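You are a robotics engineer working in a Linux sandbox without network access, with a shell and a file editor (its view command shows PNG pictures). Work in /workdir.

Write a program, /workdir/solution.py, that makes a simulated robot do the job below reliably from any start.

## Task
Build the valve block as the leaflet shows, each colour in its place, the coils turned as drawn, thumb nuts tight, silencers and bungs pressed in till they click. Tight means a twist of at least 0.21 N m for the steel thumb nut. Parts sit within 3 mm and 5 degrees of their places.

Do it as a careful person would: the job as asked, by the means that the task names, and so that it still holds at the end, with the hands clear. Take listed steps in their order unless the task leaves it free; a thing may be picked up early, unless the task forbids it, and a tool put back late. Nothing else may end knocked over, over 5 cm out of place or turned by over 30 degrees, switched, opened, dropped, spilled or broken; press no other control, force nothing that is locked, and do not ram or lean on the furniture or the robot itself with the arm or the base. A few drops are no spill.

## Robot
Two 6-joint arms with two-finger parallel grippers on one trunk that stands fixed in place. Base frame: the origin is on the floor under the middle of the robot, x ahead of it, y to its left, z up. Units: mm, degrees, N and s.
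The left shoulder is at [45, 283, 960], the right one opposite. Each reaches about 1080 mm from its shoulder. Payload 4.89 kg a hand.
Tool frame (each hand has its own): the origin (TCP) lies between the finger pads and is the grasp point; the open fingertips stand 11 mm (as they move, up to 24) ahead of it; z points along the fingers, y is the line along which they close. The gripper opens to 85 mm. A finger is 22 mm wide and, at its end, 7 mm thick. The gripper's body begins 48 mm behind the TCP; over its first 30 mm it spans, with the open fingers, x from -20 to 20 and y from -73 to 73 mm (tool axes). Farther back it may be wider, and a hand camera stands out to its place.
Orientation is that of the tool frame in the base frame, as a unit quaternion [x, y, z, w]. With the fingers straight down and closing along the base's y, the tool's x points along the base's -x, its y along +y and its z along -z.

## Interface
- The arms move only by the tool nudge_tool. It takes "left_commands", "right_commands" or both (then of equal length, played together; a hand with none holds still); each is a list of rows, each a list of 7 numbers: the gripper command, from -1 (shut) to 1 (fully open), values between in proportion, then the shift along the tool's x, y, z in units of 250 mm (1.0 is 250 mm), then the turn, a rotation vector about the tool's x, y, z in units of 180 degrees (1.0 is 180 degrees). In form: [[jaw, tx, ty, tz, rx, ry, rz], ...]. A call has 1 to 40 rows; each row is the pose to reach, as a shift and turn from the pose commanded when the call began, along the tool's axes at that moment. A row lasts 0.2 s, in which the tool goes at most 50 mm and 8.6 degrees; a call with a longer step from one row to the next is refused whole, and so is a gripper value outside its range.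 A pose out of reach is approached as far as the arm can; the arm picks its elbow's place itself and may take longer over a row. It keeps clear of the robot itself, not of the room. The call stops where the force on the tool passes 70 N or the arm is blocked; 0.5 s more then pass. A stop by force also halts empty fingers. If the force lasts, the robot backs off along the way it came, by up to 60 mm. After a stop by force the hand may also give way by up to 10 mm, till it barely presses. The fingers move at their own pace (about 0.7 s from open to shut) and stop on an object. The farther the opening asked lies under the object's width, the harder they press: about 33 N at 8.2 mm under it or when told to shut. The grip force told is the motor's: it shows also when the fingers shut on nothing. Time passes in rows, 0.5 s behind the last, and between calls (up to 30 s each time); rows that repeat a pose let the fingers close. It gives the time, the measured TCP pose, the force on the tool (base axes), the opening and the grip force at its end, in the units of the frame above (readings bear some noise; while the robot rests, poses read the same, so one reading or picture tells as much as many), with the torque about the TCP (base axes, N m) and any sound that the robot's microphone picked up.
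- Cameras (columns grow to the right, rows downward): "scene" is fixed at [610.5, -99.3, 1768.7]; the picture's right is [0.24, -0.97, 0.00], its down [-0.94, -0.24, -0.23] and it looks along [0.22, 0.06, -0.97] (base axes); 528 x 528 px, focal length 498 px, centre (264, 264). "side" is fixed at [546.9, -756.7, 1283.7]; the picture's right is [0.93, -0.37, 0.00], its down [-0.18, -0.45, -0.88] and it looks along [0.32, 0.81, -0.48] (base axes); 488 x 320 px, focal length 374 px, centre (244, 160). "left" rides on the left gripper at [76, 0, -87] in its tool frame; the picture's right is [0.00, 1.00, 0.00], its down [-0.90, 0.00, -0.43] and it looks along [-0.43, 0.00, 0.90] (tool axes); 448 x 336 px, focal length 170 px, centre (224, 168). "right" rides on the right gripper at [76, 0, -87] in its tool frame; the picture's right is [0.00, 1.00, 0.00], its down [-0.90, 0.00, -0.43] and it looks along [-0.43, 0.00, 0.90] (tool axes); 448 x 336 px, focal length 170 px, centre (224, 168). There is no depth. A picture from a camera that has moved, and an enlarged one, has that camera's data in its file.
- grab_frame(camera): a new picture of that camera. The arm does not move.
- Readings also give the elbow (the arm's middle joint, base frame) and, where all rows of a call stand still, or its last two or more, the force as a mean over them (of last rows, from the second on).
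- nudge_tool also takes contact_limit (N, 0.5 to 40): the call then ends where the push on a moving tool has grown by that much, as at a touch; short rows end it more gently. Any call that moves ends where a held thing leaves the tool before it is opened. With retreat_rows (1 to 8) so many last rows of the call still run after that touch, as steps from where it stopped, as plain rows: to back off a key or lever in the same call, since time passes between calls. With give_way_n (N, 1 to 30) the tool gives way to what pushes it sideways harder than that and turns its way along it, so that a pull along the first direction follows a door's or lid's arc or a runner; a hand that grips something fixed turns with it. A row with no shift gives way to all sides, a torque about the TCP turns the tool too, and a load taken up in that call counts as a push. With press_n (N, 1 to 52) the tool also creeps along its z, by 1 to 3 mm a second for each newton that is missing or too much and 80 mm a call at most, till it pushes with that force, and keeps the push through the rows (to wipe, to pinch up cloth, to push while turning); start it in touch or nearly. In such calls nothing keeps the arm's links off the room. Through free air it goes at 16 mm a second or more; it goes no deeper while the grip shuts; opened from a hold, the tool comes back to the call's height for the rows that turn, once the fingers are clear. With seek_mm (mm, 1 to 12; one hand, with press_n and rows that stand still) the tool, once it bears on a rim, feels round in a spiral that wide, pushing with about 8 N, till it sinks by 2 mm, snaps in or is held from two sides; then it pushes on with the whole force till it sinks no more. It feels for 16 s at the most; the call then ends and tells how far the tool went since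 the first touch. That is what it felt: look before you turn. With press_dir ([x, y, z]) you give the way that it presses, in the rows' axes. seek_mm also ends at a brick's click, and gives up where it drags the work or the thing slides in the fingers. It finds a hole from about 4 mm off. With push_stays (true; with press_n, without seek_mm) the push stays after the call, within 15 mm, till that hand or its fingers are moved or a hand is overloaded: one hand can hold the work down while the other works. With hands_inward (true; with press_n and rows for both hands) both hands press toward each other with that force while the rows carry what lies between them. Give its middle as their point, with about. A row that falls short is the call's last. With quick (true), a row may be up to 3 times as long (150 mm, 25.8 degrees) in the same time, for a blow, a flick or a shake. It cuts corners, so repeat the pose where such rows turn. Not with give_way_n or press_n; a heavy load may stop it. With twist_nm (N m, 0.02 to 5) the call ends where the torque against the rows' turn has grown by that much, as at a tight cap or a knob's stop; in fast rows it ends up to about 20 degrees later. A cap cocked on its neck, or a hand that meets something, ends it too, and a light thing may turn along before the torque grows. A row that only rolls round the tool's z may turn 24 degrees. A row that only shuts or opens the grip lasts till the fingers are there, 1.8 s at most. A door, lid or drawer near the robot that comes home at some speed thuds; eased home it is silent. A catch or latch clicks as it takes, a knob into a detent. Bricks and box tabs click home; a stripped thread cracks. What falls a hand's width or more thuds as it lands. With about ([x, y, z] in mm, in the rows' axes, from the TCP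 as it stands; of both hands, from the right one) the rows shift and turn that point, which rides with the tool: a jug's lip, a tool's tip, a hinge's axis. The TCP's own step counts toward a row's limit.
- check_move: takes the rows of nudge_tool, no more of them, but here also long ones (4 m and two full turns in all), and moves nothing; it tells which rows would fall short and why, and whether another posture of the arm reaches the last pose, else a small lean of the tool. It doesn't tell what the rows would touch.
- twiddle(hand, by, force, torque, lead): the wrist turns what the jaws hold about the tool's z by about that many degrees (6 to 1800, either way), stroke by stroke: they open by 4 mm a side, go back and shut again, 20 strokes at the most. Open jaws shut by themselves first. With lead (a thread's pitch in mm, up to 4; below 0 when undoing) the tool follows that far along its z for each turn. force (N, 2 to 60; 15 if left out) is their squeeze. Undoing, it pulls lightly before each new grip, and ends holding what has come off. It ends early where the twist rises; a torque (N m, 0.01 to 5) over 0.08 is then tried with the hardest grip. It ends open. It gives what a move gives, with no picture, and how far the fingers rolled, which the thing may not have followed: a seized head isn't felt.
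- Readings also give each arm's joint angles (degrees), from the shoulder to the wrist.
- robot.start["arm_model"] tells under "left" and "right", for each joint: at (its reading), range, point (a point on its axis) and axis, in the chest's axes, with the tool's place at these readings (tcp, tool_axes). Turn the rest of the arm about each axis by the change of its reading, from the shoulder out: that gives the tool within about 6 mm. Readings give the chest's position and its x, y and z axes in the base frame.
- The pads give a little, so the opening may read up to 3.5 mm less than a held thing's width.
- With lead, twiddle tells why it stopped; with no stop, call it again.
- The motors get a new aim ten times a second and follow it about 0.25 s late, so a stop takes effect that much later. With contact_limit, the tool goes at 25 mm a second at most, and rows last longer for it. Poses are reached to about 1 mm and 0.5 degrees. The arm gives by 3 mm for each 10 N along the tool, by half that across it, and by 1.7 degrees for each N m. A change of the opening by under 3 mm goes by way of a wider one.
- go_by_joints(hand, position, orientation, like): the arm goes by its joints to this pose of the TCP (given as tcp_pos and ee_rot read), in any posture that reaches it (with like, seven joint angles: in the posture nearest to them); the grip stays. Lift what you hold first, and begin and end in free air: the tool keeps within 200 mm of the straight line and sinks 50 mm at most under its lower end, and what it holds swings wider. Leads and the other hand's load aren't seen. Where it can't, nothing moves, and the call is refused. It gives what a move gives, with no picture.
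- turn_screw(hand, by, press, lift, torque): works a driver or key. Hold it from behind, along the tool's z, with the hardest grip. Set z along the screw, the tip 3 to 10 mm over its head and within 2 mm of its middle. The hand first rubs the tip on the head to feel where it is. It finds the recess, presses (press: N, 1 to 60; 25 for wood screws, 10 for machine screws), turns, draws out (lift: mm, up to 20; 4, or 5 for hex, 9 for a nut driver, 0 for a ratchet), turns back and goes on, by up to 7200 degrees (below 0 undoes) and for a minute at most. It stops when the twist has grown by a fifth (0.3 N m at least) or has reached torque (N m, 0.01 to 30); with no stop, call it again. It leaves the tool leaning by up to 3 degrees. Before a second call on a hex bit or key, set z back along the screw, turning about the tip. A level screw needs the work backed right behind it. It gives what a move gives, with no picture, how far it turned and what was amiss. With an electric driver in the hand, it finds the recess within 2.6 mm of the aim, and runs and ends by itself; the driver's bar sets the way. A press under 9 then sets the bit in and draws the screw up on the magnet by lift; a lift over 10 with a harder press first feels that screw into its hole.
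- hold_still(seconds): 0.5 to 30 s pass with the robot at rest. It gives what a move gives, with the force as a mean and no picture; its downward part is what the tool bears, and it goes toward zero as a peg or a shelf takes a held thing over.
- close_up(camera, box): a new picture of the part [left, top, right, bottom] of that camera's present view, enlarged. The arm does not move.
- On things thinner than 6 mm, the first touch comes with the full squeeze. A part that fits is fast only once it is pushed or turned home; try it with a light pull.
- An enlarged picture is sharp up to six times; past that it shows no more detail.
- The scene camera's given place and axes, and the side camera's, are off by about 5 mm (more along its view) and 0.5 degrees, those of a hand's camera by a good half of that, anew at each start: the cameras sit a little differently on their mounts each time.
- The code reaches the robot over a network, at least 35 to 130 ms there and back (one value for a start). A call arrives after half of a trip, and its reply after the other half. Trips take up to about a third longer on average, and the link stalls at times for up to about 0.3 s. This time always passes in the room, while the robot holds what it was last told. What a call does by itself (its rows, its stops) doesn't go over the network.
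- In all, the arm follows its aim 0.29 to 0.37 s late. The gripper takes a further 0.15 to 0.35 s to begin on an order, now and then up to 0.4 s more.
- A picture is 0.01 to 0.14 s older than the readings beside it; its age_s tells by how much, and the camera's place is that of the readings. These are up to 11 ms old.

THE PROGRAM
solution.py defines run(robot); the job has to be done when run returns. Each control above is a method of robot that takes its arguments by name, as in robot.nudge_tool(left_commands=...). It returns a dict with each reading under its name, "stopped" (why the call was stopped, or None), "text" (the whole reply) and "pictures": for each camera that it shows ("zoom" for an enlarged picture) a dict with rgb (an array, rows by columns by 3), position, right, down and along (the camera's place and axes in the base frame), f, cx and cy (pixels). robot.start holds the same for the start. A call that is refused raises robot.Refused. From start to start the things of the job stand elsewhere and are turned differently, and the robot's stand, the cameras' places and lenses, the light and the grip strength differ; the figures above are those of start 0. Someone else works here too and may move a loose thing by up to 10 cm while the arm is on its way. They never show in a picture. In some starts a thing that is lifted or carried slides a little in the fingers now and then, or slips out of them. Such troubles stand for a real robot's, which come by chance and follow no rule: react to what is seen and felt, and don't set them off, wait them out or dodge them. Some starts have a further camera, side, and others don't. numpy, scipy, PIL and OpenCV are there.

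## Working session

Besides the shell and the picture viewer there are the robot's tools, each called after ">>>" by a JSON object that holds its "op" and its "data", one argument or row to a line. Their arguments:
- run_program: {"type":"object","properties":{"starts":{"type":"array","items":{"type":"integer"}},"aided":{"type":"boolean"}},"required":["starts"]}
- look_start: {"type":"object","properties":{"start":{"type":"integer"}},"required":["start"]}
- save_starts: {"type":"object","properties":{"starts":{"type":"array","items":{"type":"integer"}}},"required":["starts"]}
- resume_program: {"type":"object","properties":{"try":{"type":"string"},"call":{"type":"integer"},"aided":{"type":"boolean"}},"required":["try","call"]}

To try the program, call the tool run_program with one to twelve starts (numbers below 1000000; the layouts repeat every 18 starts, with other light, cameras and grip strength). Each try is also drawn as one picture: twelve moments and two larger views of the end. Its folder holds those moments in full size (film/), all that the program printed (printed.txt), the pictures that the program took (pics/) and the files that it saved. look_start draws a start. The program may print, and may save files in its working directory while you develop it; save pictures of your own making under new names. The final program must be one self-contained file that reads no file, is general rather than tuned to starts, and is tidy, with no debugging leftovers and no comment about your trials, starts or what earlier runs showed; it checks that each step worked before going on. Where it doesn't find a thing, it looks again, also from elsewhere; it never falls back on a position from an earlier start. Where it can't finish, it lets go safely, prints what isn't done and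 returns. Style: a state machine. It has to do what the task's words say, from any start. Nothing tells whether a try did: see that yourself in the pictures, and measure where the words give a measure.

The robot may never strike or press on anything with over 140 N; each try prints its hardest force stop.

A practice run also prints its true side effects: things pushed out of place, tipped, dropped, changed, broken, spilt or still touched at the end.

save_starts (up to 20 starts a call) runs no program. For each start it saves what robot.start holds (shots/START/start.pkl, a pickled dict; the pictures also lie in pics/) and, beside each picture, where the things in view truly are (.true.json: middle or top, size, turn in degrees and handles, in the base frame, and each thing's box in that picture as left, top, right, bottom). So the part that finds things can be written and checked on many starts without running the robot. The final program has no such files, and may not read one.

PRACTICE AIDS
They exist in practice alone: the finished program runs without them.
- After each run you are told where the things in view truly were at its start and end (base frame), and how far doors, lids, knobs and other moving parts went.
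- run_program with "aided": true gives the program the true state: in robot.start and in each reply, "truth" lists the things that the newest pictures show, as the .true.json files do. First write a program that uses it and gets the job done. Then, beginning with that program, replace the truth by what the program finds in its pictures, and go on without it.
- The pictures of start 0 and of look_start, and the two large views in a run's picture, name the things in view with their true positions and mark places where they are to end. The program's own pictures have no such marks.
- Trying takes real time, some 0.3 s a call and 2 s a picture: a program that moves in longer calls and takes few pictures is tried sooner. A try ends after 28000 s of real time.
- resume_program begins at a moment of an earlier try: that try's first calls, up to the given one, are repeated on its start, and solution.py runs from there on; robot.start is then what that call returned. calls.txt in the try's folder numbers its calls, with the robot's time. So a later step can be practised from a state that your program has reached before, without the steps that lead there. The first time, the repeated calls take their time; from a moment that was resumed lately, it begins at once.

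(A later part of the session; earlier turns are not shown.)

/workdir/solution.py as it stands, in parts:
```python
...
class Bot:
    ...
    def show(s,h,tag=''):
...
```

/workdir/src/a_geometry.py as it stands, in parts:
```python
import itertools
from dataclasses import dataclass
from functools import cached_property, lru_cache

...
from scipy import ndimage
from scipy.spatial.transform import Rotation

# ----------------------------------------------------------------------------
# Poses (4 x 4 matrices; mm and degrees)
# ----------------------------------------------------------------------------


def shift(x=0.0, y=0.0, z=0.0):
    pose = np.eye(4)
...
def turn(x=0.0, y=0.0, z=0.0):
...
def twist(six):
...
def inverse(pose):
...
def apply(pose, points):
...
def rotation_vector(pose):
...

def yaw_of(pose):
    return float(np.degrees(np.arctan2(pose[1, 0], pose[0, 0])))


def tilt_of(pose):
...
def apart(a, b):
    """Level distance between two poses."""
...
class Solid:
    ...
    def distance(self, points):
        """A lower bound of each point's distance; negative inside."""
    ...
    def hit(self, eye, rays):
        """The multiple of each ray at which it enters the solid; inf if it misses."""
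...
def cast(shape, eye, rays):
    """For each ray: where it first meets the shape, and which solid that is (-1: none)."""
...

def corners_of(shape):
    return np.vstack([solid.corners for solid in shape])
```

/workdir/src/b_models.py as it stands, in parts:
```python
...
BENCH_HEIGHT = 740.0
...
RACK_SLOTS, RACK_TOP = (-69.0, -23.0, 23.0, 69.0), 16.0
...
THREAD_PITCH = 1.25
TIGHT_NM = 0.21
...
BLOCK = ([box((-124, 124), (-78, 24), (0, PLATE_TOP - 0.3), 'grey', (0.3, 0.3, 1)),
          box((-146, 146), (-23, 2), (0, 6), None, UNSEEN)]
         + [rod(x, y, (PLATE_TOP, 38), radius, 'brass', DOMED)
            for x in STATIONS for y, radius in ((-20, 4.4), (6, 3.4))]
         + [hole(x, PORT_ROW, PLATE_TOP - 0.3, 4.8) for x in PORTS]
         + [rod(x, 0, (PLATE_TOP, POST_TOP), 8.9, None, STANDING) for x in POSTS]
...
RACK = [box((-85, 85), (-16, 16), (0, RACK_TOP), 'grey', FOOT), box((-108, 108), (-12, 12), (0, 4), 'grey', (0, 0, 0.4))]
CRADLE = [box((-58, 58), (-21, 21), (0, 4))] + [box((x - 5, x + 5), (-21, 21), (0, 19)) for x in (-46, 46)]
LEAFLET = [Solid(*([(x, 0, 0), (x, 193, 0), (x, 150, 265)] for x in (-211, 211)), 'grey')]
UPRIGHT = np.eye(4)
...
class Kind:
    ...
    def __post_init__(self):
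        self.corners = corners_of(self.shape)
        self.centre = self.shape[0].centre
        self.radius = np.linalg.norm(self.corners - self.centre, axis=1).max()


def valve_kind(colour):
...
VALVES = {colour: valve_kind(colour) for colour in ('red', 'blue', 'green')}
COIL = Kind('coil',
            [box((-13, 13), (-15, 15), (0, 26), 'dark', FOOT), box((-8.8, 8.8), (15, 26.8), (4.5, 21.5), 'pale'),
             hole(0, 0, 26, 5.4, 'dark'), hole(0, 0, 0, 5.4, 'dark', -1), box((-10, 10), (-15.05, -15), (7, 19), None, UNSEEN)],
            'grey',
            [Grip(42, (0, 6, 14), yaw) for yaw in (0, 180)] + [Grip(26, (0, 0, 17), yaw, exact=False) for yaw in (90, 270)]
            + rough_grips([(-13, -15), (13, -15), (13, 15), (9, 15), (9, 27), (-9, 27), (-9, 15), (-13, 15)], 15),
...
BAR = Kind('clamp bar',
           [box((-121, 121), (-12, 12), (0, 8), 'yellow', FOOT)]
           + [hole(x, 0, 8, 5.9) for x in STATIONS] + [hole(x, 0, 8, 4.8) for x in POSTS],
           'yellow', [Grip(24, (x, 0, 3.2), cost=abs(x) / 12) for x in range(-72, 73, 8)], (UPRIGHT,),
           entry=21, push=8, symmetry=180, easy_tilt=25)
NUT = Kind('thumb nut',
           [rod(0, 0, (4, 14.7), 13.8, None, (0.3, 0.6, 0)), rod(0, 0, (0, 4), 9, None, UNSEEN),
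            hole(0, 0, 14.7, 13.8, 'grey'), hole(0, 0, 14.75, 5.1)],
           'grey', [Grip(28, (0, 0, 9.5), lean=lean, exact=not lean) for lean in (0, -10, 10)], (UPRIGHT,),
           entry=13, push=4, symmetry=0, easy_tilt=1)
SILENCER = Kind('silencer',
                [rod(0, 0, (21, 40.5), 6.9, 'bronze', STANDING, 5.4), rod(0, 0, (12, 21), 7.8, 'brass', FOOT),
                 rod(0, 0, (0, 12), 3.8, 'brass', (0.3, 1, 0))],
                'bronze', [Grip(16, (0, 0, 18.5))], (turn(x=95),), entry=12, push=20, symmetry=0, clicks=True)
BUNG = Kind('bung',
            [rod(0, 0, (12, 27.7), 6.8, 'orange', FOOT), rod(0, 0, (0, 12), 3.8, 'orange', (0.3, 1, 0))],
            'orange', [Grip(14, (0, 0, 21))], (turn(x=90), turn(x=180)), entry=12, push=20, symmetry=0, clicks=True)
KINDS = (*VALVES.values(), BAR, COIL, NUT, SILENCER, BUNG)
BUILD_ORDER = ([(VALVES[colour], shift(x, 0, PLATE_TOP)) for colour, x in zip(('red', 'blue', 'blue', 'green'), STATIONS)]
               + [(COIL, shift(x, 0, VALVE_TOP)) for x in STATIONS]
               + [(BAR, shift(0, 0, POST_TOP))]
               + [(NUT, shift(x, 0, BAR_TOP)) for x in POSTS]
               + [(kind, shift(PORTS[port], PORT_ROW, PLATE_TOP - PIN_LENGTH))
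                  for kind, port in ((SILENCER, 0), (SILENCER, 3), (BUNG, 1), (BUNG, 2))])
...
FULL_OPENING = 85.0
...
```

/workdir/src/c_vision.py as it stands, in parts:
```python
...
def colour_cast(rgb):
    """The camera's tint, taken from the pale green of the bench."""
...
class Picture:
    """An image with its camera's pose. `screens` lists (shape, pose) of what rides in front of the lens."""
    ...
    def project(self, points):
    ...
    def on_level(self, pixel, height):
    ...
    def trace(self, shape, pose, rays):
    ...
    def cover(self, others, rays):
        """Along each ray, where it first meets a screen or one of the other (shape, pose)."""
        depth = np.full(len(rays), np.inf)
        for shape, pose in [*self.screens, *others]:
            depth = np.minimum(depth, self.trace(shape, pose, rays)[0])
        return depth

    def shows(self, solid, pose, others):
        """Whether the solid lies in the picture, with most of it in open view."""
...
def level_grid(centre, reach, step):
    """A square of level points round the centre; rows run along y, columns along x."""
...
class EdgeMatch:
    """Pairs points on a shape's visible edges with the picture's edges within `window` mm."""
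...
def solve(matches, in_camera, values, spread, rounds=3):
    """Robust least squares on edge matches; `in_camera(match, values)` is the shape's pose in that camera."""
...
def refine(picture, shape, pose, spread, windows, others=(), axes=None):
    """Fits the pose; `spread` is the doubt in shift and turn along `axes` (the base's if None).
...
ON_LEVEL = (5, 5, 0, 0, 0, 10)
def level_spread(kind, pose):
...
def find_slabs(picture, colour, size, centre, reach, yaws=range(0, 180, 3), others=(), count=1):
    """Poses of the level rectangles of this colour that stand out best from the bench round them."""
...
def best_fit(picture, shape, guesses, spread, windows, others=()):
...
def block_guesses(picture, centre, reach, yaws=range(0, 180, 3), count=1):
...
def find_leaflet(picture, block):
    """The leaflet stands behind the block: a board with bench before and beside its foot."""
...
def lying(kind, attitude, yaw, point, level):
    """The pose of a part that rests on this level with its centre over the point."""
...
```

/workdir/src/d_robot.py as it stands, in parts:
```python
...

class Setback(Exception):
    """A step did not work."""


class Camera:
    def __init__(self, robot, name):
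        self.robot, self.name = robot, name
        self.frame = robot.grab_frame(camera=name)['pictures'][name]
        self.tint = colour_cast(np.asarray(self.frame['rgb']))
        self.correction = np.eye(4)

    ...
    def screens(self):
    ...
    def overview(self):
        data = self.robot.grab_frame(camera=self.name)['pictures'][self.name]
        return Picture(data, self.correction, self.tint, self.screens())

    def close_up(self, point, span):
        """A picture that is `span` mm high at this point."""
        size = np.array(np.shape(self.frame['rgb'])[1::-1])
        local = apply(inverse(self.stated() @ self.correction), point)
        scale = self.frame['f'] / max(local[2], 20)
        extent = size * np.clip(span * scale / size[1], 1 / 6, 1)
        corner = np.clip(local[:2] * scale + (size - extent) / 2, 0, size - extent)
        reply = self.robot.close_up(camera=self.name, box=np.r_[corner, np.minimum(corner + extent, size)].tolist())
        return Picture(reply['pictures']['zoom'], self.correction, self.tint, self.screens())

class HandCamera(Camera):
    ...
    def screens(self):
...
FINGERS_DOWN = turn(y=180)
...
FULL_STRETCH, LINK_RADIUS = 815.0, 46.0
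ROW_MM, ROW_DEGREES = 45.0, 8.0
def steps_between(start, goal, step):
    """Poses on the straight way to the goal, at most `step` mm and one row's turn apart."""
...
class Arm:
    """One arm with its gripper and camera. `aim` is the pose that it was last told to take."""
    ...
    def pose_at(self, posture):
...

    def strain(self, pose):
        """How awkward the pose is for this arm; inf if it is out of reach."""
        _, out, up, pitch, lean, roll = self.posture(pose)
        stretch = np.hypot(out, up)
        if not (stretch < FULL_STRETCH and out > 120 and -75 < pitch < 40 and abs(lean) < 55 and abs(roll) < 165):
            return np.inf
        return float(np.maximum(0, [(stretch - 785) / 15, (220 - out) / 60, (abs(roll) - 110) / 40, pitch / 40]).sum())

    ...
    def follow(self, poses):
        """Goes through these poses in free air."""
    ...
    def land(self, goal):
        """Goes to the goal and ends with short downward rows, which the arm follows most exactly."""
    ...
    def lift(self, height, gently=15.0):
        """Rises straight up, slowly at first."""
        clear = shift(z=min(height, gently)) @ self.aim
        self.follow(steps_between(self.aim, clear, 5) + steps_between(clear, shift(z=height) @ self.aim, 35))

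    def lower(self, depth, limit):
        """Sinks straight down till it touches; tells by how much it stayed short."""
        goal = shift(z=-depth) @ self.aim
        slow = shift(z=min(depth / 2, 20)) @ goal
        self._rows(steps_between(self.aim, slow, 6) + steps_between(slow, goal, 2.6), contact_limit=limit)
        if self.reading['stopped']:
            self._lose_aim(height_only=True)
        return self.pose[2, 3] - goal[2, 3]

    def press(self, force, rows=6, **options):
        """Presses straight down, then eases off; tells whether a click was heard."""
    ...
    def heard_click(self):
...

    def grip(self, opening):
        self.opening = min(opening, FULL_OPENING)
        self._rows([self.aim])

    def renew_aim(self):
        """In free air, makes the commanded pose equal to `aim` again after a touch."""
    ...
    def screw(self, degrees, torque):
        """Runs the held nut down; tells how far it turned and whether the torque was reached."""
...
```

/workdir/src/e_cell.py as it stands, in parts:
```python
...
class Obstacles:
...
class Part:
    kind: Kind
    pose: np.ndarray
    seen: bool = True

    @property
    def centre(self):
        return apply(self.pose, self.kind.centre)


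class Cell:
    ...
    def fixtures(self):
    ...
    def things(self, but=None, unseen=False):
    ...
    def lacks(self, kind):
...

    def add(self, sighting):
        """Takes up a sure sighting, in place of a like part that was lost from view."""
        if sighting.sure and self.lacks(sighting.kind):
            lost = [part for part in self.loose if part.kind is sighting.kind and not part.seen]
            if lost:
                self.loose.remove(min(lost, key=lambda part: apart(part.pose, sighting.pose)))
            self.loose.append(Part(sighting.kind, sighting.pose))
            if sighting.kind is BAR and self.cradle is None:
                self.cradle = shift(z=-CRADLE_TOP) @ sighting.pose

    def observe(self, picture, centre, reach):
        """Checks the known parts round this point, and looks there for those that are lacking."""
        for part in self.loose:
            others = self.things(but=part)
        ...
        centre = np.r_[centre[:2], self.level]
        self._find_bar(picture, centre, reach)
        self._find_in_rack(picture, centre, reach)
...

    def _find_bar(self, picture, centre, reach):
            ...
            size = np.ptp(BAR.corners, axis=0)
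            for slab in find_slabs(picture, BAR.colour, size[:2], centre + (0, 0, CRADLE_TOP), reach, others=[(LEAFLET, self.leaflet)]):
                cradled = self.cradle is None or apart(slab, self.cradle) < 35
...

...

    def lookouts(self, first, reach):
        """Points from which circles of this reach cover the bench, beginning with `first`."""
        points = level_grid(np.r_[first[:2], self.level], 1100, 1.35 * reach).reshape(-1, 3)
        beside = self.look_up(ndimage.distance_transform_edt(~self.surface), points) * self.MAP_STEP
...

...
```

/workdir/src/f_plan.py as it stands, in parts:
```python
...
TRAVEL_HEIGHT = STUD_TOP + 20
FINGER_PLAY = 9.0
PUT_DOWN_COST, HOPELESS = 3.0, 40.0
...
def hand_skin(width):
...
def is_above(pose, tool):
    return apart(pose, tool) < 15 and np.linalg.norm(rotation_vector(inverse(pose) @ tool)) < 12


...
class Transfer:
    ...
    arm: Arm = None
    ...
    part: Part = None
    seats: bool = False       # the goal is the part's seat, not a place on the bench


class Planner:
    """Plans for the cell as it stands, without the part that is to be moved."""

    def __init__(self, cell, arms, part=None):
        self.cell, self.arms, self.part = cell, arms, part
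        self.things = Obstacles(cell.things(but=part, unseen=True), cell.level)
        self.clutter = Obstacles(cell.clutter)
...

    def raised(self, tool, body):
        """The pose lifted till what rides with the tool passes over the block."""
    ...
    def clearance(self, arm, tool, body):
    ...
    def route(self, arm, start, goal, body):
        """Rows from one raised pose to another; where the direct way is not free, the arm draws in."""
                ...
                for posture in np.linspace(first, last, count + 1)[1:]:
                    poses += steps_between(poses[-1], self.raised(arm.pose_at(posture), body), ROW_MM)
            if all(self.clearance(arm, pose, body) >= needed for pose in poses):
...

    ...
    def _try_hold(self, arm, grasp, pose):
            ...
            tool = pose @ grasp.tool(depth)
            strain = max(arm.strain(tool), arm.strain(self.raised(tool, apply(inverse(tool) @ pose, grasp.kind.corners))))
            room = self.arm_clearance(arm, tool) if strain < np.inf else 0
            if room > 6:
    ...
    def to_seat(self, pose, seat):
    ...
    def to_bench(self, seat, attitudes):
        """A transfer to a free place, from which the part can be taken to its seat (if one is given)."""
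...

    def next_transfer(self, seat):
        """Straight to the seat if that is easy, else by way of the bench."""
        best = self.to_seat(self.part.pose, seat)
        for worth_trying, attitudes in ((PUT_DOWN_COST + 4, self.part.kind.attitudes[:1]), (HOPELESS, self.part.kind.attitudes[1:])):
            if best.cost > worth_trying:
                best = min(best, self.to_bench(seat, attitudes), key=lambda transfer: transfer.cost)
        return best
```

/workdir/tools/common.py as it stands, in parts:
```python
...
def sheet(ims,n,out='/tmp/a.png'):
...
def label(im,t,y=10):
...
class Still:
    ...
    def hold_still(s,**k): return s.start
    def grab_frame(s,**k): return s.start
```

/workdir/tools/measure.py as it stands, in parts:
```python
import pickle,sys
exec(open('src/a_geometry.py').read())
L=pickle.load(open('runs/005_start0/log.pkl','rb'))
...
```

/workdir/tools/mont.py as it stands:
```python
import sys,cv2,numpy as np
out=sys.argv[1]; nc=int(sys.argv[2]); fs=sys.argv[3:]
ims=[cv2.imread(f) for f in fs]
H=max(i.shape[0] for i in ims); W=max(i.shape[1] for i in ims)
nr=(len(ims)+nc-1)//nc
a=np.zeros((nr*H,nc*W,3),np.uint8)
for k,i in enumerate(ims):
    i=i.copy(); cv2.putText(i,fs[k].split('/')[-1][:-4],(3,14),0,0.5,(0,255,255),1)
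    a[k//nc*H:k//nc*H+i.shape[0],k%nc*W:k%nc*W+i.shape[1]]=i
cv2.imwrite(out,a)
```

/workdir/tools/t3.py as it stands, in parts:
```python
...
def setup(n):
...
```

```bash
cd /workdir && python - <<'E'
s=open('src/b_models.py').read()
s=s.replace("range(-72, 73, 8)","range(-88, 89, 8)")
open('src/b_models.py','w').write(s)
s=open('src/d_robot.py').read()
s=s.replace('''    def strain(self, pose):''','''    def within_reach(self, pose):
        """The pose, drawn in towards the shoulder if it lies beyond the arm's length."""
        posture = self.posture(pose)
        posture[1] = min(posture[1], np.sqrt(FULL_STRETCH ** 2 - posture[2] ** 2) - 0.01)
        return self.pose_at(posture)

    def strain(self, pose):''')
s=s.replace('''        self.follow(steps_between(self.aim, clear, 5) + steps_between(clear, shift(z=height) @ self.aim, 35))''','''        way = steps_between(self.aim, clear, 5) + steps_between(clear, shift(z=height) @ self.aim, 35)
        self.follow([self.within_reach(pose) for pose in way])''')
open('src/d_robot.py','w').write(s)
s=open('src/f_plan.py').read()
s=s.replace('''            strain = max(arm.strain(tool), arm.strain(self.raised(tool, apply(inverse(tool) @ pose, grasp.kind.corners))))
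''','''            above = self.raised(tool, apply(inverse(tool) @ pose, grasp.kind.corners))
            drawn_in = apart(arm.within_reach(above), above)
            strain = arm.strain(tool) + drawn_in / 3 if drawn_in < 8 else np.inf
''')
s=s.replace("poses += steps_between(poses[-1], self.raised(arm.pose_at(posture), body), ROW_MM)","poses += steps_between(poses[-1], arm.within_reach(self.raised(arm.pose_at(posture), body)), ROW_MM)")
open('src/f_plan.py','w').write(s)
E
cat > /tmp/c.py <<'E'
exec(open('/workdir/tools/t3.py').read().split("if __name__")[0])
ims=[]; rng=np.random.default_rng(1)
n=int(sys.argv[1])
for kind,step in((VALVES['green'],3),(COIL,7),(NUT,10)):
    cell,arms=setup(n)
    cell.loose=[p for p in cell.loose if p.kind in(SILENCER,BUNG) or p.kind is BAR and step<8]
    cell.fitted=[Part(k,cell.block@s) for k,s in BUILD_ORDER[:step]]
    im=np.full((400,520,3),255,np.uint8); P=lambda p:np.c_[260-(p[:,1]-cell.block[1,3])*.5,650-p[:,0]*.5].round().astype(np.int32)
    for (sh,po) in cell.things():
        for s in sh[:1]: cv2.polylines(im,[cv2.convexHull(P(apply(po,s.corners)))],True,(0,0,0))
    k=0
    while k<70:
        po=lying(kind,UPRIGHT,rng.uniform(0,360),apply(cell.block,(rng.uniform(-260,260),rng.uniform(-130,220),0)),740)
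        if Obstacles(cell.things()).clearance(apply(po,kind.corners),4)<3: continue
        k+=1; p=Part(kind,po)
        t=Planner(cell,arms,p).to_bench(None,[UPRIGHT])
        col=(0,160,0) if t.cost<12 else (220,160,0) if t.cost<40 else (255,0,0)
        for s in kind.shape[:2]: cv2.polylines(im,[cv2.convexHull(P(apply(po,s.corners)))],True,col,1+(t.cost>40))
    ims.append(label(im,str(n)))
sheet(ims,3,f'/tmp/a{n}.png')
E
export OMP_NUM_THREADS=1 OPENBLAS_NUM_THREADS=1; time (python /tmp/c.py 0 & python /tmp/c.py 12; wait); python tools/t3.py 10; python tools/mont.py /tmp/a.png 1 /tmp/a0.png /tmp/a12.png
```

```text
10 [-101.  206.] 0 20s red:r0 w50 c2 | blu:r0 w50 c2 | blu:r0 w50 c2 | gre:r0 w50 c2 | coi:r0 w42 c2 | coi:r0 w42 c2 | coi:r0 w42 c2 | coi:r23 w26 c7-> | coi:r0 w42 c2 | cla:r38 w24 c11 | thu:r0 w28 c2 | thu:r15 w28 c7-> | thu:r0 w28 c2 | sil:l0 w16 c2 | sil:r0 w16 c2 | bun:r0 w14 c2 | bun:r0 w14 c2
real	2m11.223s
user	4m5.638s
sys	0m0.908s
```

View /tmp/a.png

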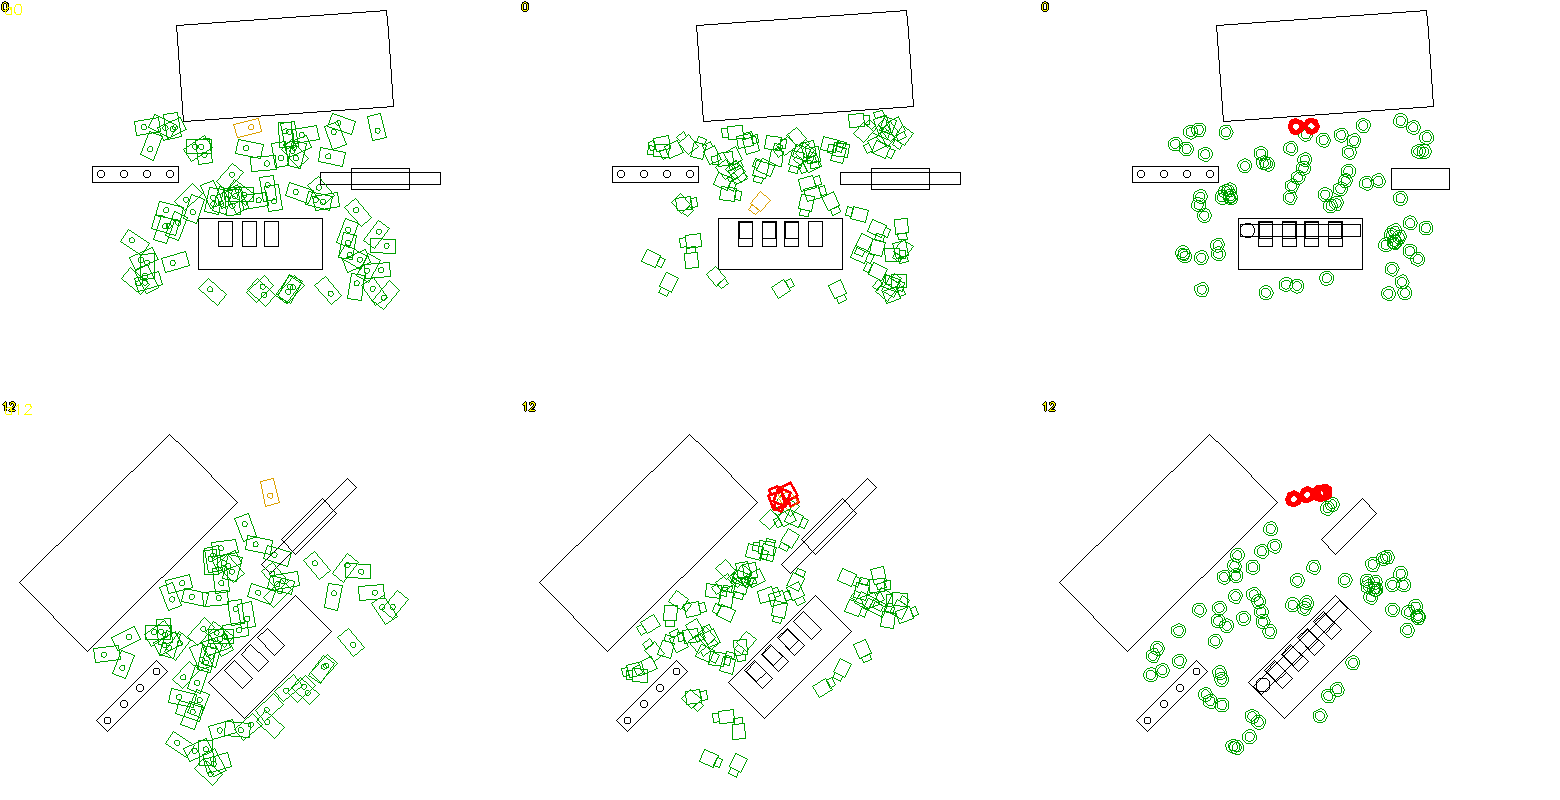

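```bash
cd /workdir && cat > src/g_job.py <<'E'
# ----------------------------------------------------------------------------
# The job, as a state machine
# ----------------------------------------------------------------------------

TOUCH_N = 4.5
TIGHTENING_NM = 1.5 * TIGHT_NM
SETBACKS_PER_PART = 7


class State(Enum):
    FIND_BLOCK = auto()
    CALIBRATE = auto()
    MAP_BENCH = auto()
    SURVEY = auto()
    SEARCH = auto()
    CHOOSE = auto()
    APPROACH = auto()
    GRASP = auto()
    CARRY = auto()
    PUT_DOWN = auto()
    INSERT = auto()
    PRESS_HOME = auto()
    TIGHTEN = auto()
    CHECK_SEAT = auto()
    RECOVER = auto()
    WITHDRAW = auto()
    DONE = auto()


class Job:
    """Each state is the method of the same name, which returns the next state or raises a Setback."""

    def __init__(self, robot):
        self.robot = robot
        self.arms = [Arm(robot, 'left'), Arm(robot, 'right')]
        self.cameras = [Camera(robot, name) for name in ('scene', 'side') if name in robot.start['pictures']]
        self.cell = None
        self.transfer = Transfer()
        self.held = None          # the pose of the part in the hand, in the tool frame
        self.setbacks = self.approaches = 0

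    def run(self):
        state = State.FIND_BLOCK
        while state is not State.DONE:
            state = self.advance(state)
        undone = BUILD_ORDER[len(self.cell.fitted) if self.cell else 0:]
        print('Not fitted: ' + ', '.join(kind.name for kind, _ in undone) if undone else 'The valve block is built.')

    def advance(self, state):
        try:
            return getattr(self, state.name.lower())()
        except (Setback, self.robot.Refused) as setback:
            print(f'{state.name}: {setback}')
            self.setbacks += 1
            if state is State.WITHDRAW:
                return State.DONE
            return State.RECOVER if self.setbacks < SETBACKS_PER_PART else State.WITHDRAW

    # -- What the states share ------------------------------------------------

    @property
    def arm(self):
        return self.transfer.arm

    @property
    def part(self):
        return self.transfer.part

    @property
    def due(self):
        """The kind of part that comes next, and its seat."""
        kind, seat = BUILD_ORDER[len(self.cell.fitted)]
        return kind, self.cell.block @ seat

    @property
    def goal(self):
        """Where the part is to go, as the arm that holds it has measured the block."""
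        return self.arm.block @ inverse(self.cell.block) @ self.transfer.goal

    @property
    def height(self):
        """Of the held part over its goal."""
        return (self.arm.pose @ self.held)[2, 3] - self.goal[2, 3]

    def body(self, arm):
        """Points on all that rides with the tool."""
        load = [apply(self.held, self.part.kind.corners)] if arm is self.arm and self.held is not None else []
        return np.vstack([hand_skin(round(min(arm.width, FULL_OPENING))), *load])

    def travel(self, arm, goal):
        """Takes the tool to the travel height over this pose."""
        planner, body = Planner(self.cell, self.arms), self.body(arm)
        rise = planner.raised(arm.aim, body)[2, 3] - arm.aim[2, 3]
        if rise > 1:
            arm.lift(rise)
        arm.renew_aim()
        above = arm.within_reach(planner.raised(goal, body))
        arm.follow(planner.route(arm, arm.aim, above, body) + [above] * 2)

    def park(self, but=None):
        for arm in self.arms:
            if arm is not but and not arm.at_home:
                self.travel(arm, arm.home)

    def look_from(self, arm, tool, point, span):
        self.park(but=arm)
        self.travel(arm, tool)
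        return arm.camera.close_up(point, span)

    def look_at(self, point, span, but=None):
        """A hand camera's picture of this point from a side where nothing hides it; None if there is none."""
        planner, options = Planner(self.cell, self.arms), []
        round_it = level_grid(point, 14, 14).reshape(-1, 3)
        for arm in self.arms:
            for cost, tool in planner.views(arm, point, 280):
                eye = (tool @ HandCamera.MOUNT)[:3, 3]
                hidden = np.mean(cover(self.cell.things(but), eye, round_it - eye) < 1)
                options.append((cost + 8 * hidden + arm.at_home + angle_between(arm.aim, tool) / 90, arm, tool))
        if not options:
            return None
        _, arm, tool = min(options, key=lambda option: option[0])
        return self.look_from(arm, tool, point, span)

    def let_go(self):
        self.arm.grip(max(self.arm.width, self.transfer.grasp.width) + FINGER_PLAY)
        self.part.pose, self.part.measured, self.held = self.goal, False, None
        self.cell.loose.append(self.part)

    def check_grip(self):
        if self.arm.width < self.part.kind.least_width:
            raise Setback(f'the {self.part.kind.name} is not in the fingers')

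    def measure_held(self):
        self.check_grip()
        kind, tool = self.part.kind, self.arm.pose
        picture = self.arm.camera.close_up(apply(tool @ self.held, kind.centre), 1.6 * kind.radius + 30)
        pose = locate_in_hand(picture, kind, tool, self.held)
        if pose is None:
            raise Setback(f'the {kind.name} is not made out in the fingers')
        self.held = inverse(tool) @ pose

    def hover(self, gap):
        """Brings the held part to this height straight over its goal."""
        tool = shift(z=gap) @ self.goal @ inverse(self.held)
        if angle_between(self.arm.aim, tool) > 4:
            planner = Planner(self.cell, self.arms)
            if self.arm.strain(tool) == np.inf or planner.clearance(self.arm, tool, hand_skin(round(self.arm.width))) < 2:
                raise Setback(f'the {self.part.kind.name} has turned too far in the fingers')
            self.travel(self.arm, tool)
        self.arm.land(self.arm.within_reach(tool))

    # -- Looking round --------------------------------------------------------

    def find_block(self):
        for arm in self.arms:
            arm.follow(steps_between(arm.aim, arm.home, ROW_MM) + [arm.home] * 2)
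        for camera in self.cameras + [arm.camera for arm in self.arms]:
            block = locate_block(camera, np.array([700, 0, BENCH_HEIGHT]), 800)
            if block is not None:
                self.cell = Cell(block)
                self.cell.leaflet = find_leaflet(camera.overview(), block)
                return State.CALIBRATE
        raise Setback('the block is not in view')

    def calibrate(self):
        """Each hand looks at the block from several sides, to learn its place and how the camera sits."""
        centre = apply(self.cell.block, BLOCK[0].centre)
        for arm in self.arms:
            views, chosen = list(Planner(self.cell, self.arms).views(arm, centre, 240 + 20 * self.setbacks)), []
            while views and len(chosen) < 4:
                chosen.append(min(views, key=lambda view: view[0] - min((angle_between(view[1], tool) for tool in chosen), default=0) / 25)[1])
            chosen.sort(key=lambda tool: arm.posture(tool)[5])
            arm.opening = FULL_OPENING
            pictures = [self.look_from(arm, tool, centre, 310) for tool in chosen]
            arm.camera.correction, arm.block = fit_hand_camera(pictures, self.cell.block)
            arm.camera.tint = np.median([colour_cast(picture.rgb) for picture in pictures], axis=0)
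            self.cell.block = arm.block
        return State.MAP_BENCH

    def map_bench(self):
        self.park()
        cell = self.cell
        for camera in self.cameras:
            camera.align_to(cell.block)
        camera = self.cameras[0]
        picture = camera.overview()
        cell.leaflet = find_leaflet(picture, cell.block)
        cell.rack = locate_rack(camera, picture, cell.block, cell.things())
        cell.find_bar(picture, cell.block[:3, 3], 600)
        cell.map_bench(picture)
        return State.SURVEY

    def survey(self):
        """Looks for the parts with the fixed cameras."""
        self.park()
        cell, reach = self.cell, 180
        for camera in self.cameras:
            for point in cell.lookouts(reach):
                if any(map(cell.lacks, KINDS)):
                    cell.observe(camera.close_up(point, 2 * reach + 70), point, reach)
        return State.CHOOSE

    def search(self):
        """Looks over the bench with the hand cameras for the part that is due."""
        reach = 170
        for point in self.cell.lookouts(reach):
            picture = self.look_at(point, 3 * reach)
            if picture:
                self.cell.observe(picture, point, reach)
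            if self.cell.at_hand(self.due[0]):
                return State.CHOOSE
        self.setbacks += 2
        raise Setback(f'no {self.due[0].name} is to be seen')

    # -- Fetching a part ------------------------------------------------------

    def choose(self):
        if len(self.cell.fitted) == len(BUILD_ORDER):
            return State.WITHDRAW
        kind, seat = self.due
        if not self.cell.at_hand(kind):
            return State.SEARCH
        self.transfer = choose_transfer(self.cell, self.arms, kind, seat)
        return State.APPROACH

    def approach(self):
        """Goes over the part, looks where it is now, and plans again for that."""
        self.approaches += 1
        if self.approaches > 4 * SETBACKS_PER_PART:
            return State.WITHDRAW
        arm, part, cell = self.arm, self.part, self.cell
        tool = self.transfer.source @ self.transfer.tool
        if not is_above(arm.aim, tool):
            self.park(but=arm)
            self.travel(arm, tool)
        arm.renew_aim()
        arm.opening = self.transfer.grasp.width + FINGER_PLAY
        lowest = apply(tool, self.transfer.grasp.skin)[:, 2].min() - cell.level
        arm.land(arm.within_reach(shift(z=max(50, 80 - lowest)) @ tool))
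        picture = arm.camera.close_up(part.centre, 2 * part.kind.radius + 110)
        if not part.measured and not picture.shows(part.kind.shape[0], part.pose, cell.things(but=part)):
            picture = self.look_at(part.centre, 2 * part.kind.radius + 110, but=part) or picture
        part.measured = True
        cell.observe(picture, part.centre, 90)
        if not part.seen:
            if cell.lacks(part.kind):
                cell.observe(arm.camera.close_up(part.centre, 380), part.centre, 150)
            return State.SURVEY if cell.lacks(part.kind) else State.CHOOSE
        transfer = Planner(cell, self.arms, part).next_transfer(self.transfer.seat)
        if not transfer.arm:
            return State.CHOOSE
        self.transfer = transfer
        return State.GRASP if is_above(transfer.arm.aim, transfer.source @ transfer.tool) else State.APPROACH

    def grasp(self):
        arm, part, grasp = self.arm, self.part, self.transfer.grasp
        tool = self.transfer.source @ self.transfer.tool
        arm.opening = grasp.width + FINGER_PLAY
        arm.land(arm.within_reach(shift(z=arm.aim[2, 3] - tool[2, 3] - 5) @ tool))
        if arm.feel(tool, TOUCH_N) > 2:
            raise Setback(f'the hand touched something on its way down to the {part.kind.name}')
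        arm.grip(0)
        self.check_grip()
        if grasp.exact and not -4.5 < arm.width - grasp.width < 3:
            raise Setback(f'what the fingers hold is {arm.width:.0f} mm wide, not {grasp.width}')
        self.cell.loose.remove(part)
        self.held = inverse(shift(z=arm.pose[2, 3] - tool[2, 3]) @ tool) @ self.transfer.source
        return State.CARRY

    def carry(self):
        self.travel(self.arm, self.goal @ inverse(self.held))
        self.check_grip()
        return State.INSERT if self.transfer.seats else State.PUT_DOWN

    def put_down(self):
        self.hover(25)
        self.arm.feel(shift(z=-30) @ self.arm.aim, TOUCH_N)
        self.let_go()
        self.arm.lift(50)
        return State.CHOOSE

    # -- Fitting it -----------------------------------------------------------

    def insert(self):
        """Lines the part up by the hand's camera and lowers it onto its mate."""
        arm, kind = self.arm, self.part.kind
        self.measure_held()
        for seek in (0, 0, 3):
            for _ in range(3):
                self.hover(kind.entry + 6)
                self.measure_held()
                if misfit(kind, arm.pose @ self.held, self.goal) < 0.7:
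                    break
            arm.feel(shift(z=-self.height - 2) @ arm.aim, TOUCH_N)
            if self.height > kind.entry - 3:
                arm.press(8, seek_mm=seek) if seek else arm.press(4)
            self.check_grip()
            if self.height <= kind.entry - 3:
                return State.TIGHTEN if kind is NUT else State.PRESS_HOME
            arm.lift(8)
            self.measure_held()
        raise Setback(f'the {kind.name} does not go on')

    def press_home(self):
        arm, kind = self.arm, self.part.kind
        clicked = arm.heard_click()
        for force in (kind.push, 1.5 * kind.push):
            clicked |= arm.press(force)
            if clicked if kind.clicks else self.height < 1.5:
                self.let_go()
                return State.CHECK_SEAT
        raise Setback(f'the {kind.name} does not go home')

    def tighten(self):
        arm, run_down = self.arm, self.height / THREAD_PITCH * 360
        arm.press(NUT.push)
        turned = 0.0
        for _ in range(6):
            degrees, tight = arm.screw(1800, TIGHTENING_NM)
            turned += degrees
            upright = shift(*self.goal[:2, 3], arm.pose[2, 3]) @ turn(z=yaw_of(arm.pose @ FINGERS_DOWN)) @ FINGERS_DOWN
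            arm.follow([upright] * 2)
            if tight:
                break
        self.part.pose, self.held = self.goal, None
        self.cell.loose.append(self.part)
        if not tight or turned < run_down / 2:
            raise Setback('the thumb nut does not come tight')
        return State.CHECK_SEAT

    def check_seat(self):
        arm, part, cell = self.arm, self.part, self.cell
        arm.lift(45)
        arm.follow([arm.aim])
        picture = arm.camera.close_up(part.centre, 2 * part.kind.radius + 30)
        pose, share = refine(picture, part.kind.shape, part.pose, level_spread(part.kind, part.pose), (3, 2, 1.2, 1), cell.things(but=part))
        if share < 0.4 or misfit(part.kind, pose, part.pose) > 3:
            raise Setback(f'the {part.kind.name} is not seen in its seat')
        cell.loose.remove(part)
        cell.fitted.append(part)
        self.transfer = Transfer()
        self.setbacks = self.approaches = 0
        print(f'Fitted: {part.kind.name}')
        return State.CHOOSE

    # -- When it went wrong, and at the end -----------------------------------

    def recover(self):
        if self.cell is None or self.cell.surface is None:
            return State.FIND_BLOCK
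        arm, part = self.arm, self.part
        if self.held is not None:
            arm.wait()
            if arm.width >= part.kind.least_width:
                self.transfer.goal, self.transfer.seats = self.transfer.source, False
                return State.CARRY
            part.pose = lying(part.kind, UPRIGHT, 0, arm.pose[:3, 3], self.cell.level)
            self.cell.loose.append(part)
            self.held = None
        if part in self.cell.loose:
            part.seen = False
            arm.grip(max(arm.width, self.transfer.grasp.width + FINGER_PLAY))
        return State.SURVEY

    def withdraw(self):
        if self.held is not None and self.recover() is State.CARRY:
            with suppress(Setback, self.robot.Refused):
                self.carry()
                self.put_down()
        if self.held is not None:
            self.arm.feel(shift(z=-TRAVEL_HEIGHT) @ self.arm.aim, TOUCH_N)
            self.let_go()
        if self.cell:
            self.park()
        return State.DONE


def run(robot):
    Job(robot).run()
E
python - <<'E'
import re
def sub(f,a,b,n=1):
    s=open(f).read(); assert a in s,(f,a); open(f,'w').write(s.replace(a,b))
A,B,C,D,E_,F=['src/'+x for x in('a_geometry.py','b_models.py','c_vision.py','d_robot.py','e_cell.py','f_plan.py')]
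sub(A,"from dataclasses import dataclass\n","from contextlib import suppress\nfrom dataclasses import dataclass\nfrom enum import Enum, auto\n")
sub(A,'''def yaw_of(''','''def angle_between(a, b):
    return float(np.linalg.norm(rotation_vector(inverse(a) @ b)))


def yaw_of(''')
sub(A,'''from scipy.spatial.transform import Rotation

''','''from scipy.spatial.transform import Rotation


class Setback(Exception):
    """A step did not work."""


''')
sub(D,'''class Setback(Exception):
    """A step did not work."""


''','')
sub(B,"        self.radius = np.linalg.norm(self.corners - self.centre, axis=1).max()\n","        self.radius = np.linalg.norm(self.corners - self.centre, axis=1).max()\n        self.least_width = min(grip.width for grip in self.grips) / 2\n")
sub(C,'''        depth = np.full(len(rays), np.inf)
        for shape, pose in [*self.screens, *others]:
            depth = np.minimum(depth, self.trace(shape, pose, rays)[0])
        return depth
''','''        return cover([*self.screens, *others], self.eye, rays)
''')
sub(A,'''def corners_of(''','''def cover(things, eye, rays):
    """For each ray, where it first meets one of the (shape, pose)."""
    depth = np.full(len(rays), np.inf)
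    for shape, pose in things:
        depth = np.minimum(depth, cast(shape, apply(inverse(pose), eye), rays @ pose[:3, :3])[0])
    return depth


def corners_of(''')
s=open(C).read()
s+='''def misfit(kind, pose, wanted):
    """How far the part is off sideways, at its worst corner."""
    return float(np.linalg.norm((apply(pose, kind.corners) - apply(wanted, kind.corners))[:, :2], axis=1).max())


def locate_in_hand(picture, kind, tool, held):
    """The pose of a held part, which may have slid and turned between the pads; None if it is not seen."""
    expected, round_part = tool @ held, not kind.symmetry
    pose, share = refine(picture, kind.shape, expected, (1, 1, 0, 0, 0, 0 if round_part else 1), (2, 1.5, 1, 0.7))
    steady = misfit(kind, pose, expected) < 2.5
    pads = tool @ shift(z=12)
    slides = itertools.product((0, -5, 5), (0, -5, 5, 10), (0, -12, 12, -25, 25))
    guesses = [pads @ twist((x, 0, z, 0, angle, 0)) @ inverse(pads) @ expected for x, z, angle in slides]
    fits = [refine(picture, kind.shape, guess, (3, 0.7, 3, 0, 8, 0 if round_part else 0.5), (4, 3, 2, 1.2, 0.7), axes=tool)
            for guess in guesses[:1 if steady and share > 0.75 else None]]
    slid_pose, slid_share = max(fits, key=lambda fit: fit[1])
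    if slid_share > share + 0.1 or not steady:
        pose, share = slid_pose, slid_share
    return pose if share > 0.4 else None


def locate_block(camera, centre, reach):
    for guesses in block_guesses(camera.overview(), centre, reach, count=3):
        picture = camera.close_up(apply(guesses[0], BLOCK[0].centre), 340)
        pose, share = best_fit(picture, BLOCK, guesses, (8, 8, 0, 0, 0, 3), (8, 6, 4, 3))
        pose, share = refine(picture, BLOCK, pose, (8, 8, 8, 0, 0, 3), (4, 3, 2, 1.5))
        if share > 0.55:
            return shift(*picture.on_level(picture.project(pose[:3, 3]), centre[2])) @ turn(z=yaw_of(pose))
    return None


def locate_rack(camera, overview, block, others):
    size = np.ptp(corners_of(RACK), axis=0)[:2] * 0.95
    for slab in find_slabs(overview, 'grey', size, block[:3, 3] + (0, 0, RACK_TOP), 600, others=others, count=3):
        guesses = [slab @ shift(x, 0, -RACK_TOP) for x in (0, -8, 8)]
        pose, share = best_fit(camera.close_up(slab[:3, 3], 300), RACK, guesses, ON_LEVEL, (6, 4, 3, 2), others)
        if share > 0.5:
            return pose
    return None


def fit_hand_camera(pictures, block):
    """From views of the block: the correction to the camera's stated pose, and the block's pose."""
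    def in_camera(match, trial):
        return inverse(match.picture.stated @ twist(trial[:6])) @ block @ twist(trial[6:])

    matches = []
    for picture in pictures:
        guesses = [block @ shift(x, y) for x in (0, -12, 12) for y in (0, -12, 12)]
        pose, share = best_fit(picture, BLOCK, guesses, (10, 10, 4, 0.4, 0.4, 2), (10, 7, 4, 2, 1.5))
        if share > 0.45:
            matches.append(EdgeMatch(picture, BLOCK, pose, 1.5))
    if len(matches) < 3:
        raise Setback('the hand camera does not make out the block')
    values, spread = np.zeros(12), (4, 4, 4, 0.4, 0.4, 0.4, 30, 30, 0.5, 0, 0, 3)
    for window in (2, 1.5, 1.2):
        values = solve(matches, in_camera, values, spread, rounds=8)
        poses = [match.picture.pose @ in_camera(match, values) for match in matches]
        matches = [EdgeMatch(match.picture, BLOCK, pose, window) for match, pose in zip(matches, poses)]
    if np.median([match.share(pose) for match, pose in zip(matches, poses)]) < 0.45:
        raise Setback('the views of the block disagree')
    return twist(values[:6]), block @ twist(values[6:])


'''
open(C,'w').write(s)
sub(D,'''        data = self.robot.grab_frame(camera=self.name)['pictures'][self.name]
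        return Picture(data, self.correction, self.tint, self.screens())
''','''        data = self.robot.grab_frame(camera=self.name)['pictures'][self.name]
        self.tint = colour_cast(np.asarray(data['rgb']))
        return Picture(data, self.correction, self.tint, self.screens())

    def align_to(self, block):
        """Corrects the camera's pose so that it sees the block where it is."""
        picture = self.close_up(apply(block, BLOCK[0].centre), 340)
        guesses = [block @ shift(x, y) for x in (0, -12, 12) for y in (0, -12, 12)]
        seen, share = best_fit(picture, BLOCK, guesses, (10, 10, 10, 0, 0, 1), (10, 7, 4, 2, 1.5))
        if share > 0.5:
            self.correction = inverse(picture.stated) @ block @ inverse(seen) @ picture.pose
''')
sub(D,'''    def lower(self, depth, limit):
        """Sinks straight down till it touches; tells by how much it stayed short."""
        goal = shift(z=-depth) @ self.aim
        slow = shift(z=min(depth / 2, 20)) @ goal
''','''    def feel(self, goal, limit):
        """Sinks towards a goal below till it touches; tells by how much it stayed short."""
        slow = shift(z=min((self.aim[2, 3] - goal[2, 3]) / 2, 30)) @ goal
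''')
sub(D,'''    def grip(self, opening):''','''    def wait(self):
        self.reading = self.robot.hold_still(seconds=1)

    def grip(self, opening):''')
sub(E_,"    seen: bool = True\n","    seen: bool = True        # it was there at the last look\n    measured: bool = False   # a hand has looked at it from close by\n")
sub(E_,"_find_bar","find_bar")
sub(E_,"others=[(LEAFLET, self.leaflet)]","others=self.fixtures()[:2]")
sub(E_,'''    def add(self''','''    def at_hand(self, kind):
        return [part for part in self.loose if part.kind is kind and part.seen]

    def add(self''')
sub(E_,'''    def lookouts(self, first, reach):
        """Points from which circles of this reach cover the bench, beginning with `first`."""
''','''    def lookouts(self, reach):
        """Points round which circles of this reach cover the bench, beginning where a part was lost."""
        first = next((part.centre for part in reversed(self.loose) if not part.seen), self.block[:3, 3])
''')
sub(F,"np.linalg.norm(rotation_vector(inverse(pose) @ tool)) < 12","angle_between(pose, tool) < 12")
sub(F,"    seats: bool = False       # the goal is the part's seat, not a place on the bench\n","    seat: np.ndarray = None   # where the part is bound for; None if it is only moved out of the way\n    seats: bool = False       # the goal is that seat, not a place on the bench\n")
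sub(F,'''part=None):
        self.cell, self.arms, self.part = cell, arms, part
        self.things = Obstacles(cell.things(but=part, unseen=True), cell.level)''','''part=None, to_come=()):
        self.cell, self.arms, self.part = cell, arms, part
        self.things = Obstacles([*cell.things(but=part, unseen=True), *to_come], cell.level)''')
s=open(F).read()
s=s[:s.index("    def next_transfer")]+'''    def next_transfer(self, seat):
        """Straight to the seat if that is easy, else to the bench."""
        best = Transfer() if seat is None else self.to_seat(self.part.pose, seat)
        for worth_trying, attitudes in ((PUT_DOWN_COST + 4, self.part.kind.attitudes[:1]), (HOPELESS, self.part.kind.attitudes[1:])):
            if best.cost > worth_trying:
                best = cheapest([best, self.to_bench(seat, attitudes)])
        best.seat = seat
        return best


def cheapest(transfers):
    return min(transfers, key=lambda transfer: transfer.cost, default=Transfer())


def rescue_transfer(cell, arms):
    """Moves a part away from the block while it can, if what is fitted before it would wall it in."""
    steps = BUILD_ORDER[len(cell.fitted):]
    for part in cell.loose:
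        if part.seen and BLOCK[0].distance(apply(inverse(cell.block), part.centre)) < 45:
            last = max(number for number, (kind, _) in enumerate(steps) if kind is part.kind)
            to_come = [(kind.shape, cell.block @ seat) for kind, seat in steps[:last]]
            later = Planner(cell, arms, part, to_come).next_transfer(None)
            if later.cost > PUT_DOWN_COST + 5:
                now = Planner(cell, arms, part).next_transfer(None)
                if now.cost < later.cost - 1:
                    return now
    return None


def choose_transfer(cell, arms, kind, seat):
    """The next transfer on the way to fitting a part of this kind."""
    parts = cell.at_hand(kind)
    transfer = rescue_transfer(cell, arms) or cheapest(Planner(cell, arms, part).next_transfer(seat) for part in parts)
    if not transfer.arm:
        in_the_way = [other for other in cell.loose if other.seen and other not in parts and not other.kind.clicks
                      and any(apart(other.pose, part.pose) < 110 for part in parts)]
        transfer = cheapest(Planner(cell, arms, part).next_transfer(None) for part in in_the_way)
    if not transfer.arm:
        raise Setback(f'no hand can get at the {kind.name}')
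    return transfer


'''
open(F,'w').write(s)
E
cat > src/z_debug.py <<'E'


# ======================= development only =======================
import pickle, time, traceback, sys, io, base64, zlib
np.set_printoptions(suppress=True, linewidth=200, precision=1)
_D = dict(n=0, calls=0, t=0, t0=time.time(), job=None, pics=[], truth=None)
_SHAPES = {'BLOCK': BLOCK, 'RACK': RACK, 'CRADLE': CRADLE, 'LEAFLET': LEAFLET, **{'s' + k.name: k.shape for k in KINDS}, **{'k' + k.name: k for k in KINDS}}


class _P(pickle.Pickler):
    def persistent_id(self, o):
        if isinstance(o, _Spy): return 'robot'
        if isinstance(o, type) and o.__module__ == __name__: return 'c' + o.__name__
        for n, v in _SHAPES.items():
            if o is v: return n


def _plain(o):
    """object graph -> plain data"""
    memo = {}
    def f(o):
        if isinstance(o, _Spy): return ('@robot',)
        for n, v in _SHAPES.items():
            if o is v: return ('@shape', n)
        if isinstance(o, list): return [f(x) for x in o]
        if isinstance(o, tuple): return ('@tuple', [f(x) for x in o])
        if isinstance(o, (Job, Arm, Camera, Cell, Part, Transfer, Grasp, Solid)):
            if id(o) in memo: return ('@ref', memo[id(o)])
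            memo[id(o)] = n = len(memo)
            d = {k: v for k, v in vars(o).items() if k not in ('skin',)}
            if 'frame' in d and isinstance(d['frame'], dict): d['frame'] = dict(d['frame'], rgb=np.zeros_like(d['frame']['rgb']))
            if d.get('room') is not None: d['room'] = d['room'].clip(0, 255).astype(np.uint8)
            return ('@obj', n, type(o).__name__, {k: f(v) for k, v in d.items()})
        return o
    return zlib.compress(pickle.dumps(f(o)))


def _restore(blob, robot):
    memo = {}
    def f(o):
        if isinstance(o, list): return [f(x) for x in o]
        if isinstance(o, tuple):
            if o[0] == '@robot': return robot
            if o[0] == '@shape': return _SHAPES[o[1]]
            if o[0] == '@tuple': return tuple(f(x) for x in o[1])
            if o[0] == '@ref': return memo[o[1]]
            c = globals()[o[2]]; x = memo[o[1]] = c.__new__(c)
            x.__dict__.update({k: f(v) for k, v in o[3].items()}); return x
        return o
    return f(pickle.loads(zlib.decompress(blob)))


def _log(*a):
    with open('log.txt', 'a') as f: print(*a, file=f)


def _six(p): return np.r_[p[:3, 3], rotation_vector(p)]


class _Spy:
    def __init__(s, r): s.r = r; s.start = r.start; s.Refused = r.Refused
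    def __getattr__(s, name):
        def call(**k):
            try: r = getattr(s.r, name)(**k)
            finally: _D['calls'] += 1
            _D['t'] = r.get('t', _D['t'])
            if name in ('close_up', 'grab_frame'):
                p = dict(next(iter(r['pictures'].values()))); n = _D['calls']; j = _D['job']
                arm = j and next((a for a in j.arms if a.name == k['camera']), None)
                p.update(cam=k['camera'], truth=r.get('truth'), n=n, state=_D.get('state'), job=_plain(j) if j else None)
                with open('pics.pkl', 'ab') as f: pickle.dump(p, f)
                _log('   #%d pic %s' % (n, k['camera']))
                if r.get('truth') and j and j.transfer.part and arm:
                    nm = j.part.kind.name.split()
                    ts = [t for t in r['truth'] if nm[0] in t['name'] and nm[-1] in t['name']]
                    if ts:
                        t = min(ts, key=lambda t: np.linalg.norm(t['centre'] - arm.pose[:3, 3])); _log('      truth', t['centre'], t['yaw'], t['tilt'], t['foot_top_z'])
            else:
                h = k.get('hand') or ('left' if 'left_commands' in k else 'right')
                extra = [l[:150] for l in r['text'].split('\n') if not l.startswith(('left_', 'right_', 'chest', 't:', 'left joints', 'right joints'))]
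                opts = {a: b for a, b in k.items() if a in ('contact_limit', 'press_n', 'seek_mm', 'by', 'torque')}
                _log('   #%d %s %s %s t%.0f' % (_D['calls'], name[:5], h[0], len(k.get(h + '_commands', '')), r['t']), r[h + '_tcp_pos'], 'F', r[h + '_force'], 'w', r[h + '_grip_width'], opts or '', extra or '')
            return r
        return call


def _wrap(name, show):
    f = globals()[name]
    def g(*a, **k):
        r = f(*a, **k)
        try: show(r, *a, **k)
        except Exception: _log(traceback.format_exc())
        return r
    globals()[name] = g


_wrap('identify', lambda r, p, k, g, o: r.score > 0.9 and _log('      see', k.name, r.pose[:3, 3], '%.1f tilt %.0f  %.2f %.2f' % (yaw_of(r.pose), tilt_of(r.pose), r.colours, r.edges), r.sure))
_wrap('fit_hand_camera', lambda r, p, b: _log('      cam', _six(r[0]).round(2).tolist(), 'block', _six(r[1]).round(2).tolist()))
_wrap('locate_in_hand', lambda r, p, k, tool, held: r is not None and _log('      held', _six(inverse(tool @ held) @ r), 'share %.2f' % EdgeMatch(p, k.shape, r, .7).share(r), 'off goal', _six(inverse(_D['job'].goal) @ r)))
_wrap('refine', lambda r, p, sh, pose, *a, **k: _D.get('state') == 'CHECK_SEAT' and _log('      seat', _six(inverse(pose) @ r[0]), '%.2f' % r[1]))
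_print = print


def print(*a, **k):
    if 'file' in k: return _print(*a, **k)
    _log('>>>', *a)
    if not str(a[0]).startswith('Fitted'): _print('[#%d]' % _D['calls'], *(str(x)[:160] for x in a))


def run(robot):
    spy = _Spy(robot)
    try:
        if _RESUME:
            job = _restore(base64.b64decode(_RESUME[1]), spy); state = State[_RESUME[0]]; _D['calls'] = _RESUME[2]
        else:
            job = Job(spy); state = State.FIND_BLOCK
        _D['job'] = job
        while state is not State.DONE:
            t = job.transfer; _D['state'] = state.name
            _log('== %s #%d t%.0f real %.0f' % (state.name, _D['calls'], _D['t'], time.time() - _D['t0']),
                 *(['%s %s w%d tilt %.0f/%.0f cost %.1f' % (t.part.kind.name, t.arm.name, t.grasp.width, 180 - tilt_of(t.source @ t.tool), 180 - tilt_of(t.goal @ t.tool), t.cost), t.source[:3, 3], t.goal[:3, 3], t.tool[:3, 3]] if t.arm and state.name in ('APPROACH', 'GRASP') else []))
            with open('states.pkl', 'ab') as f: pickle.dump((state.name, _D['calls'], _plain(job)), f)
            state = _hook(job, state) or job.advance(state)
        print('fitted', len(job.cell.fitted), 't', _D['t'], 'real', round(time.time() - _D['t0']))
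    except Exception:
        _print(traceback.format_exc())


_RESUME = None
def _hook(job, state): return None
E
cat > tools/build.py <<'E'
"""build.py final | dev [hookfile] | resume RUN CALL [hookfile]"""
import sys,glob,pickle,base64
s=''.join(open(f).read() for f in sorted(glob.glob('/workdir/src/[a-g]_*.py')))
a=sys.argv[1:]
if a[0]!='final': s+=open('/workdir/src/z_debug.py').read()
if a[0]=='resume':
    f=open(glob.glob(f'/workdir/runs/{a[1]}*/states.pkl')[0],'rb'); hit=None
    try:
        while 1:
            r=pickle.load(f)
            if r[1]==int(a[2]) and not hit: hit=r
    except EOFError: pass
    print(hit[:2]); s+='_RESUME = (%r, %r, %d)\n'%(hit[0],base64.b64encode(hit[2]),hit[1]); a=a[2:]
if a[1:]: s+=open(a[1]).read()
open('/workdir/solution.py','w').write(s); compile(s,'s','exec'); print(len(s.splitlines()),'lines')
E
cat > exp/stop5.py <<'E'
def _hook(job, state):
    if job.cell and len(job.cell.fitted) >= 2 or job.setbacks >= 2: return State.DONE
E
python tools/build.py dev exp/stop5.py
```

```text
1924 lines
```

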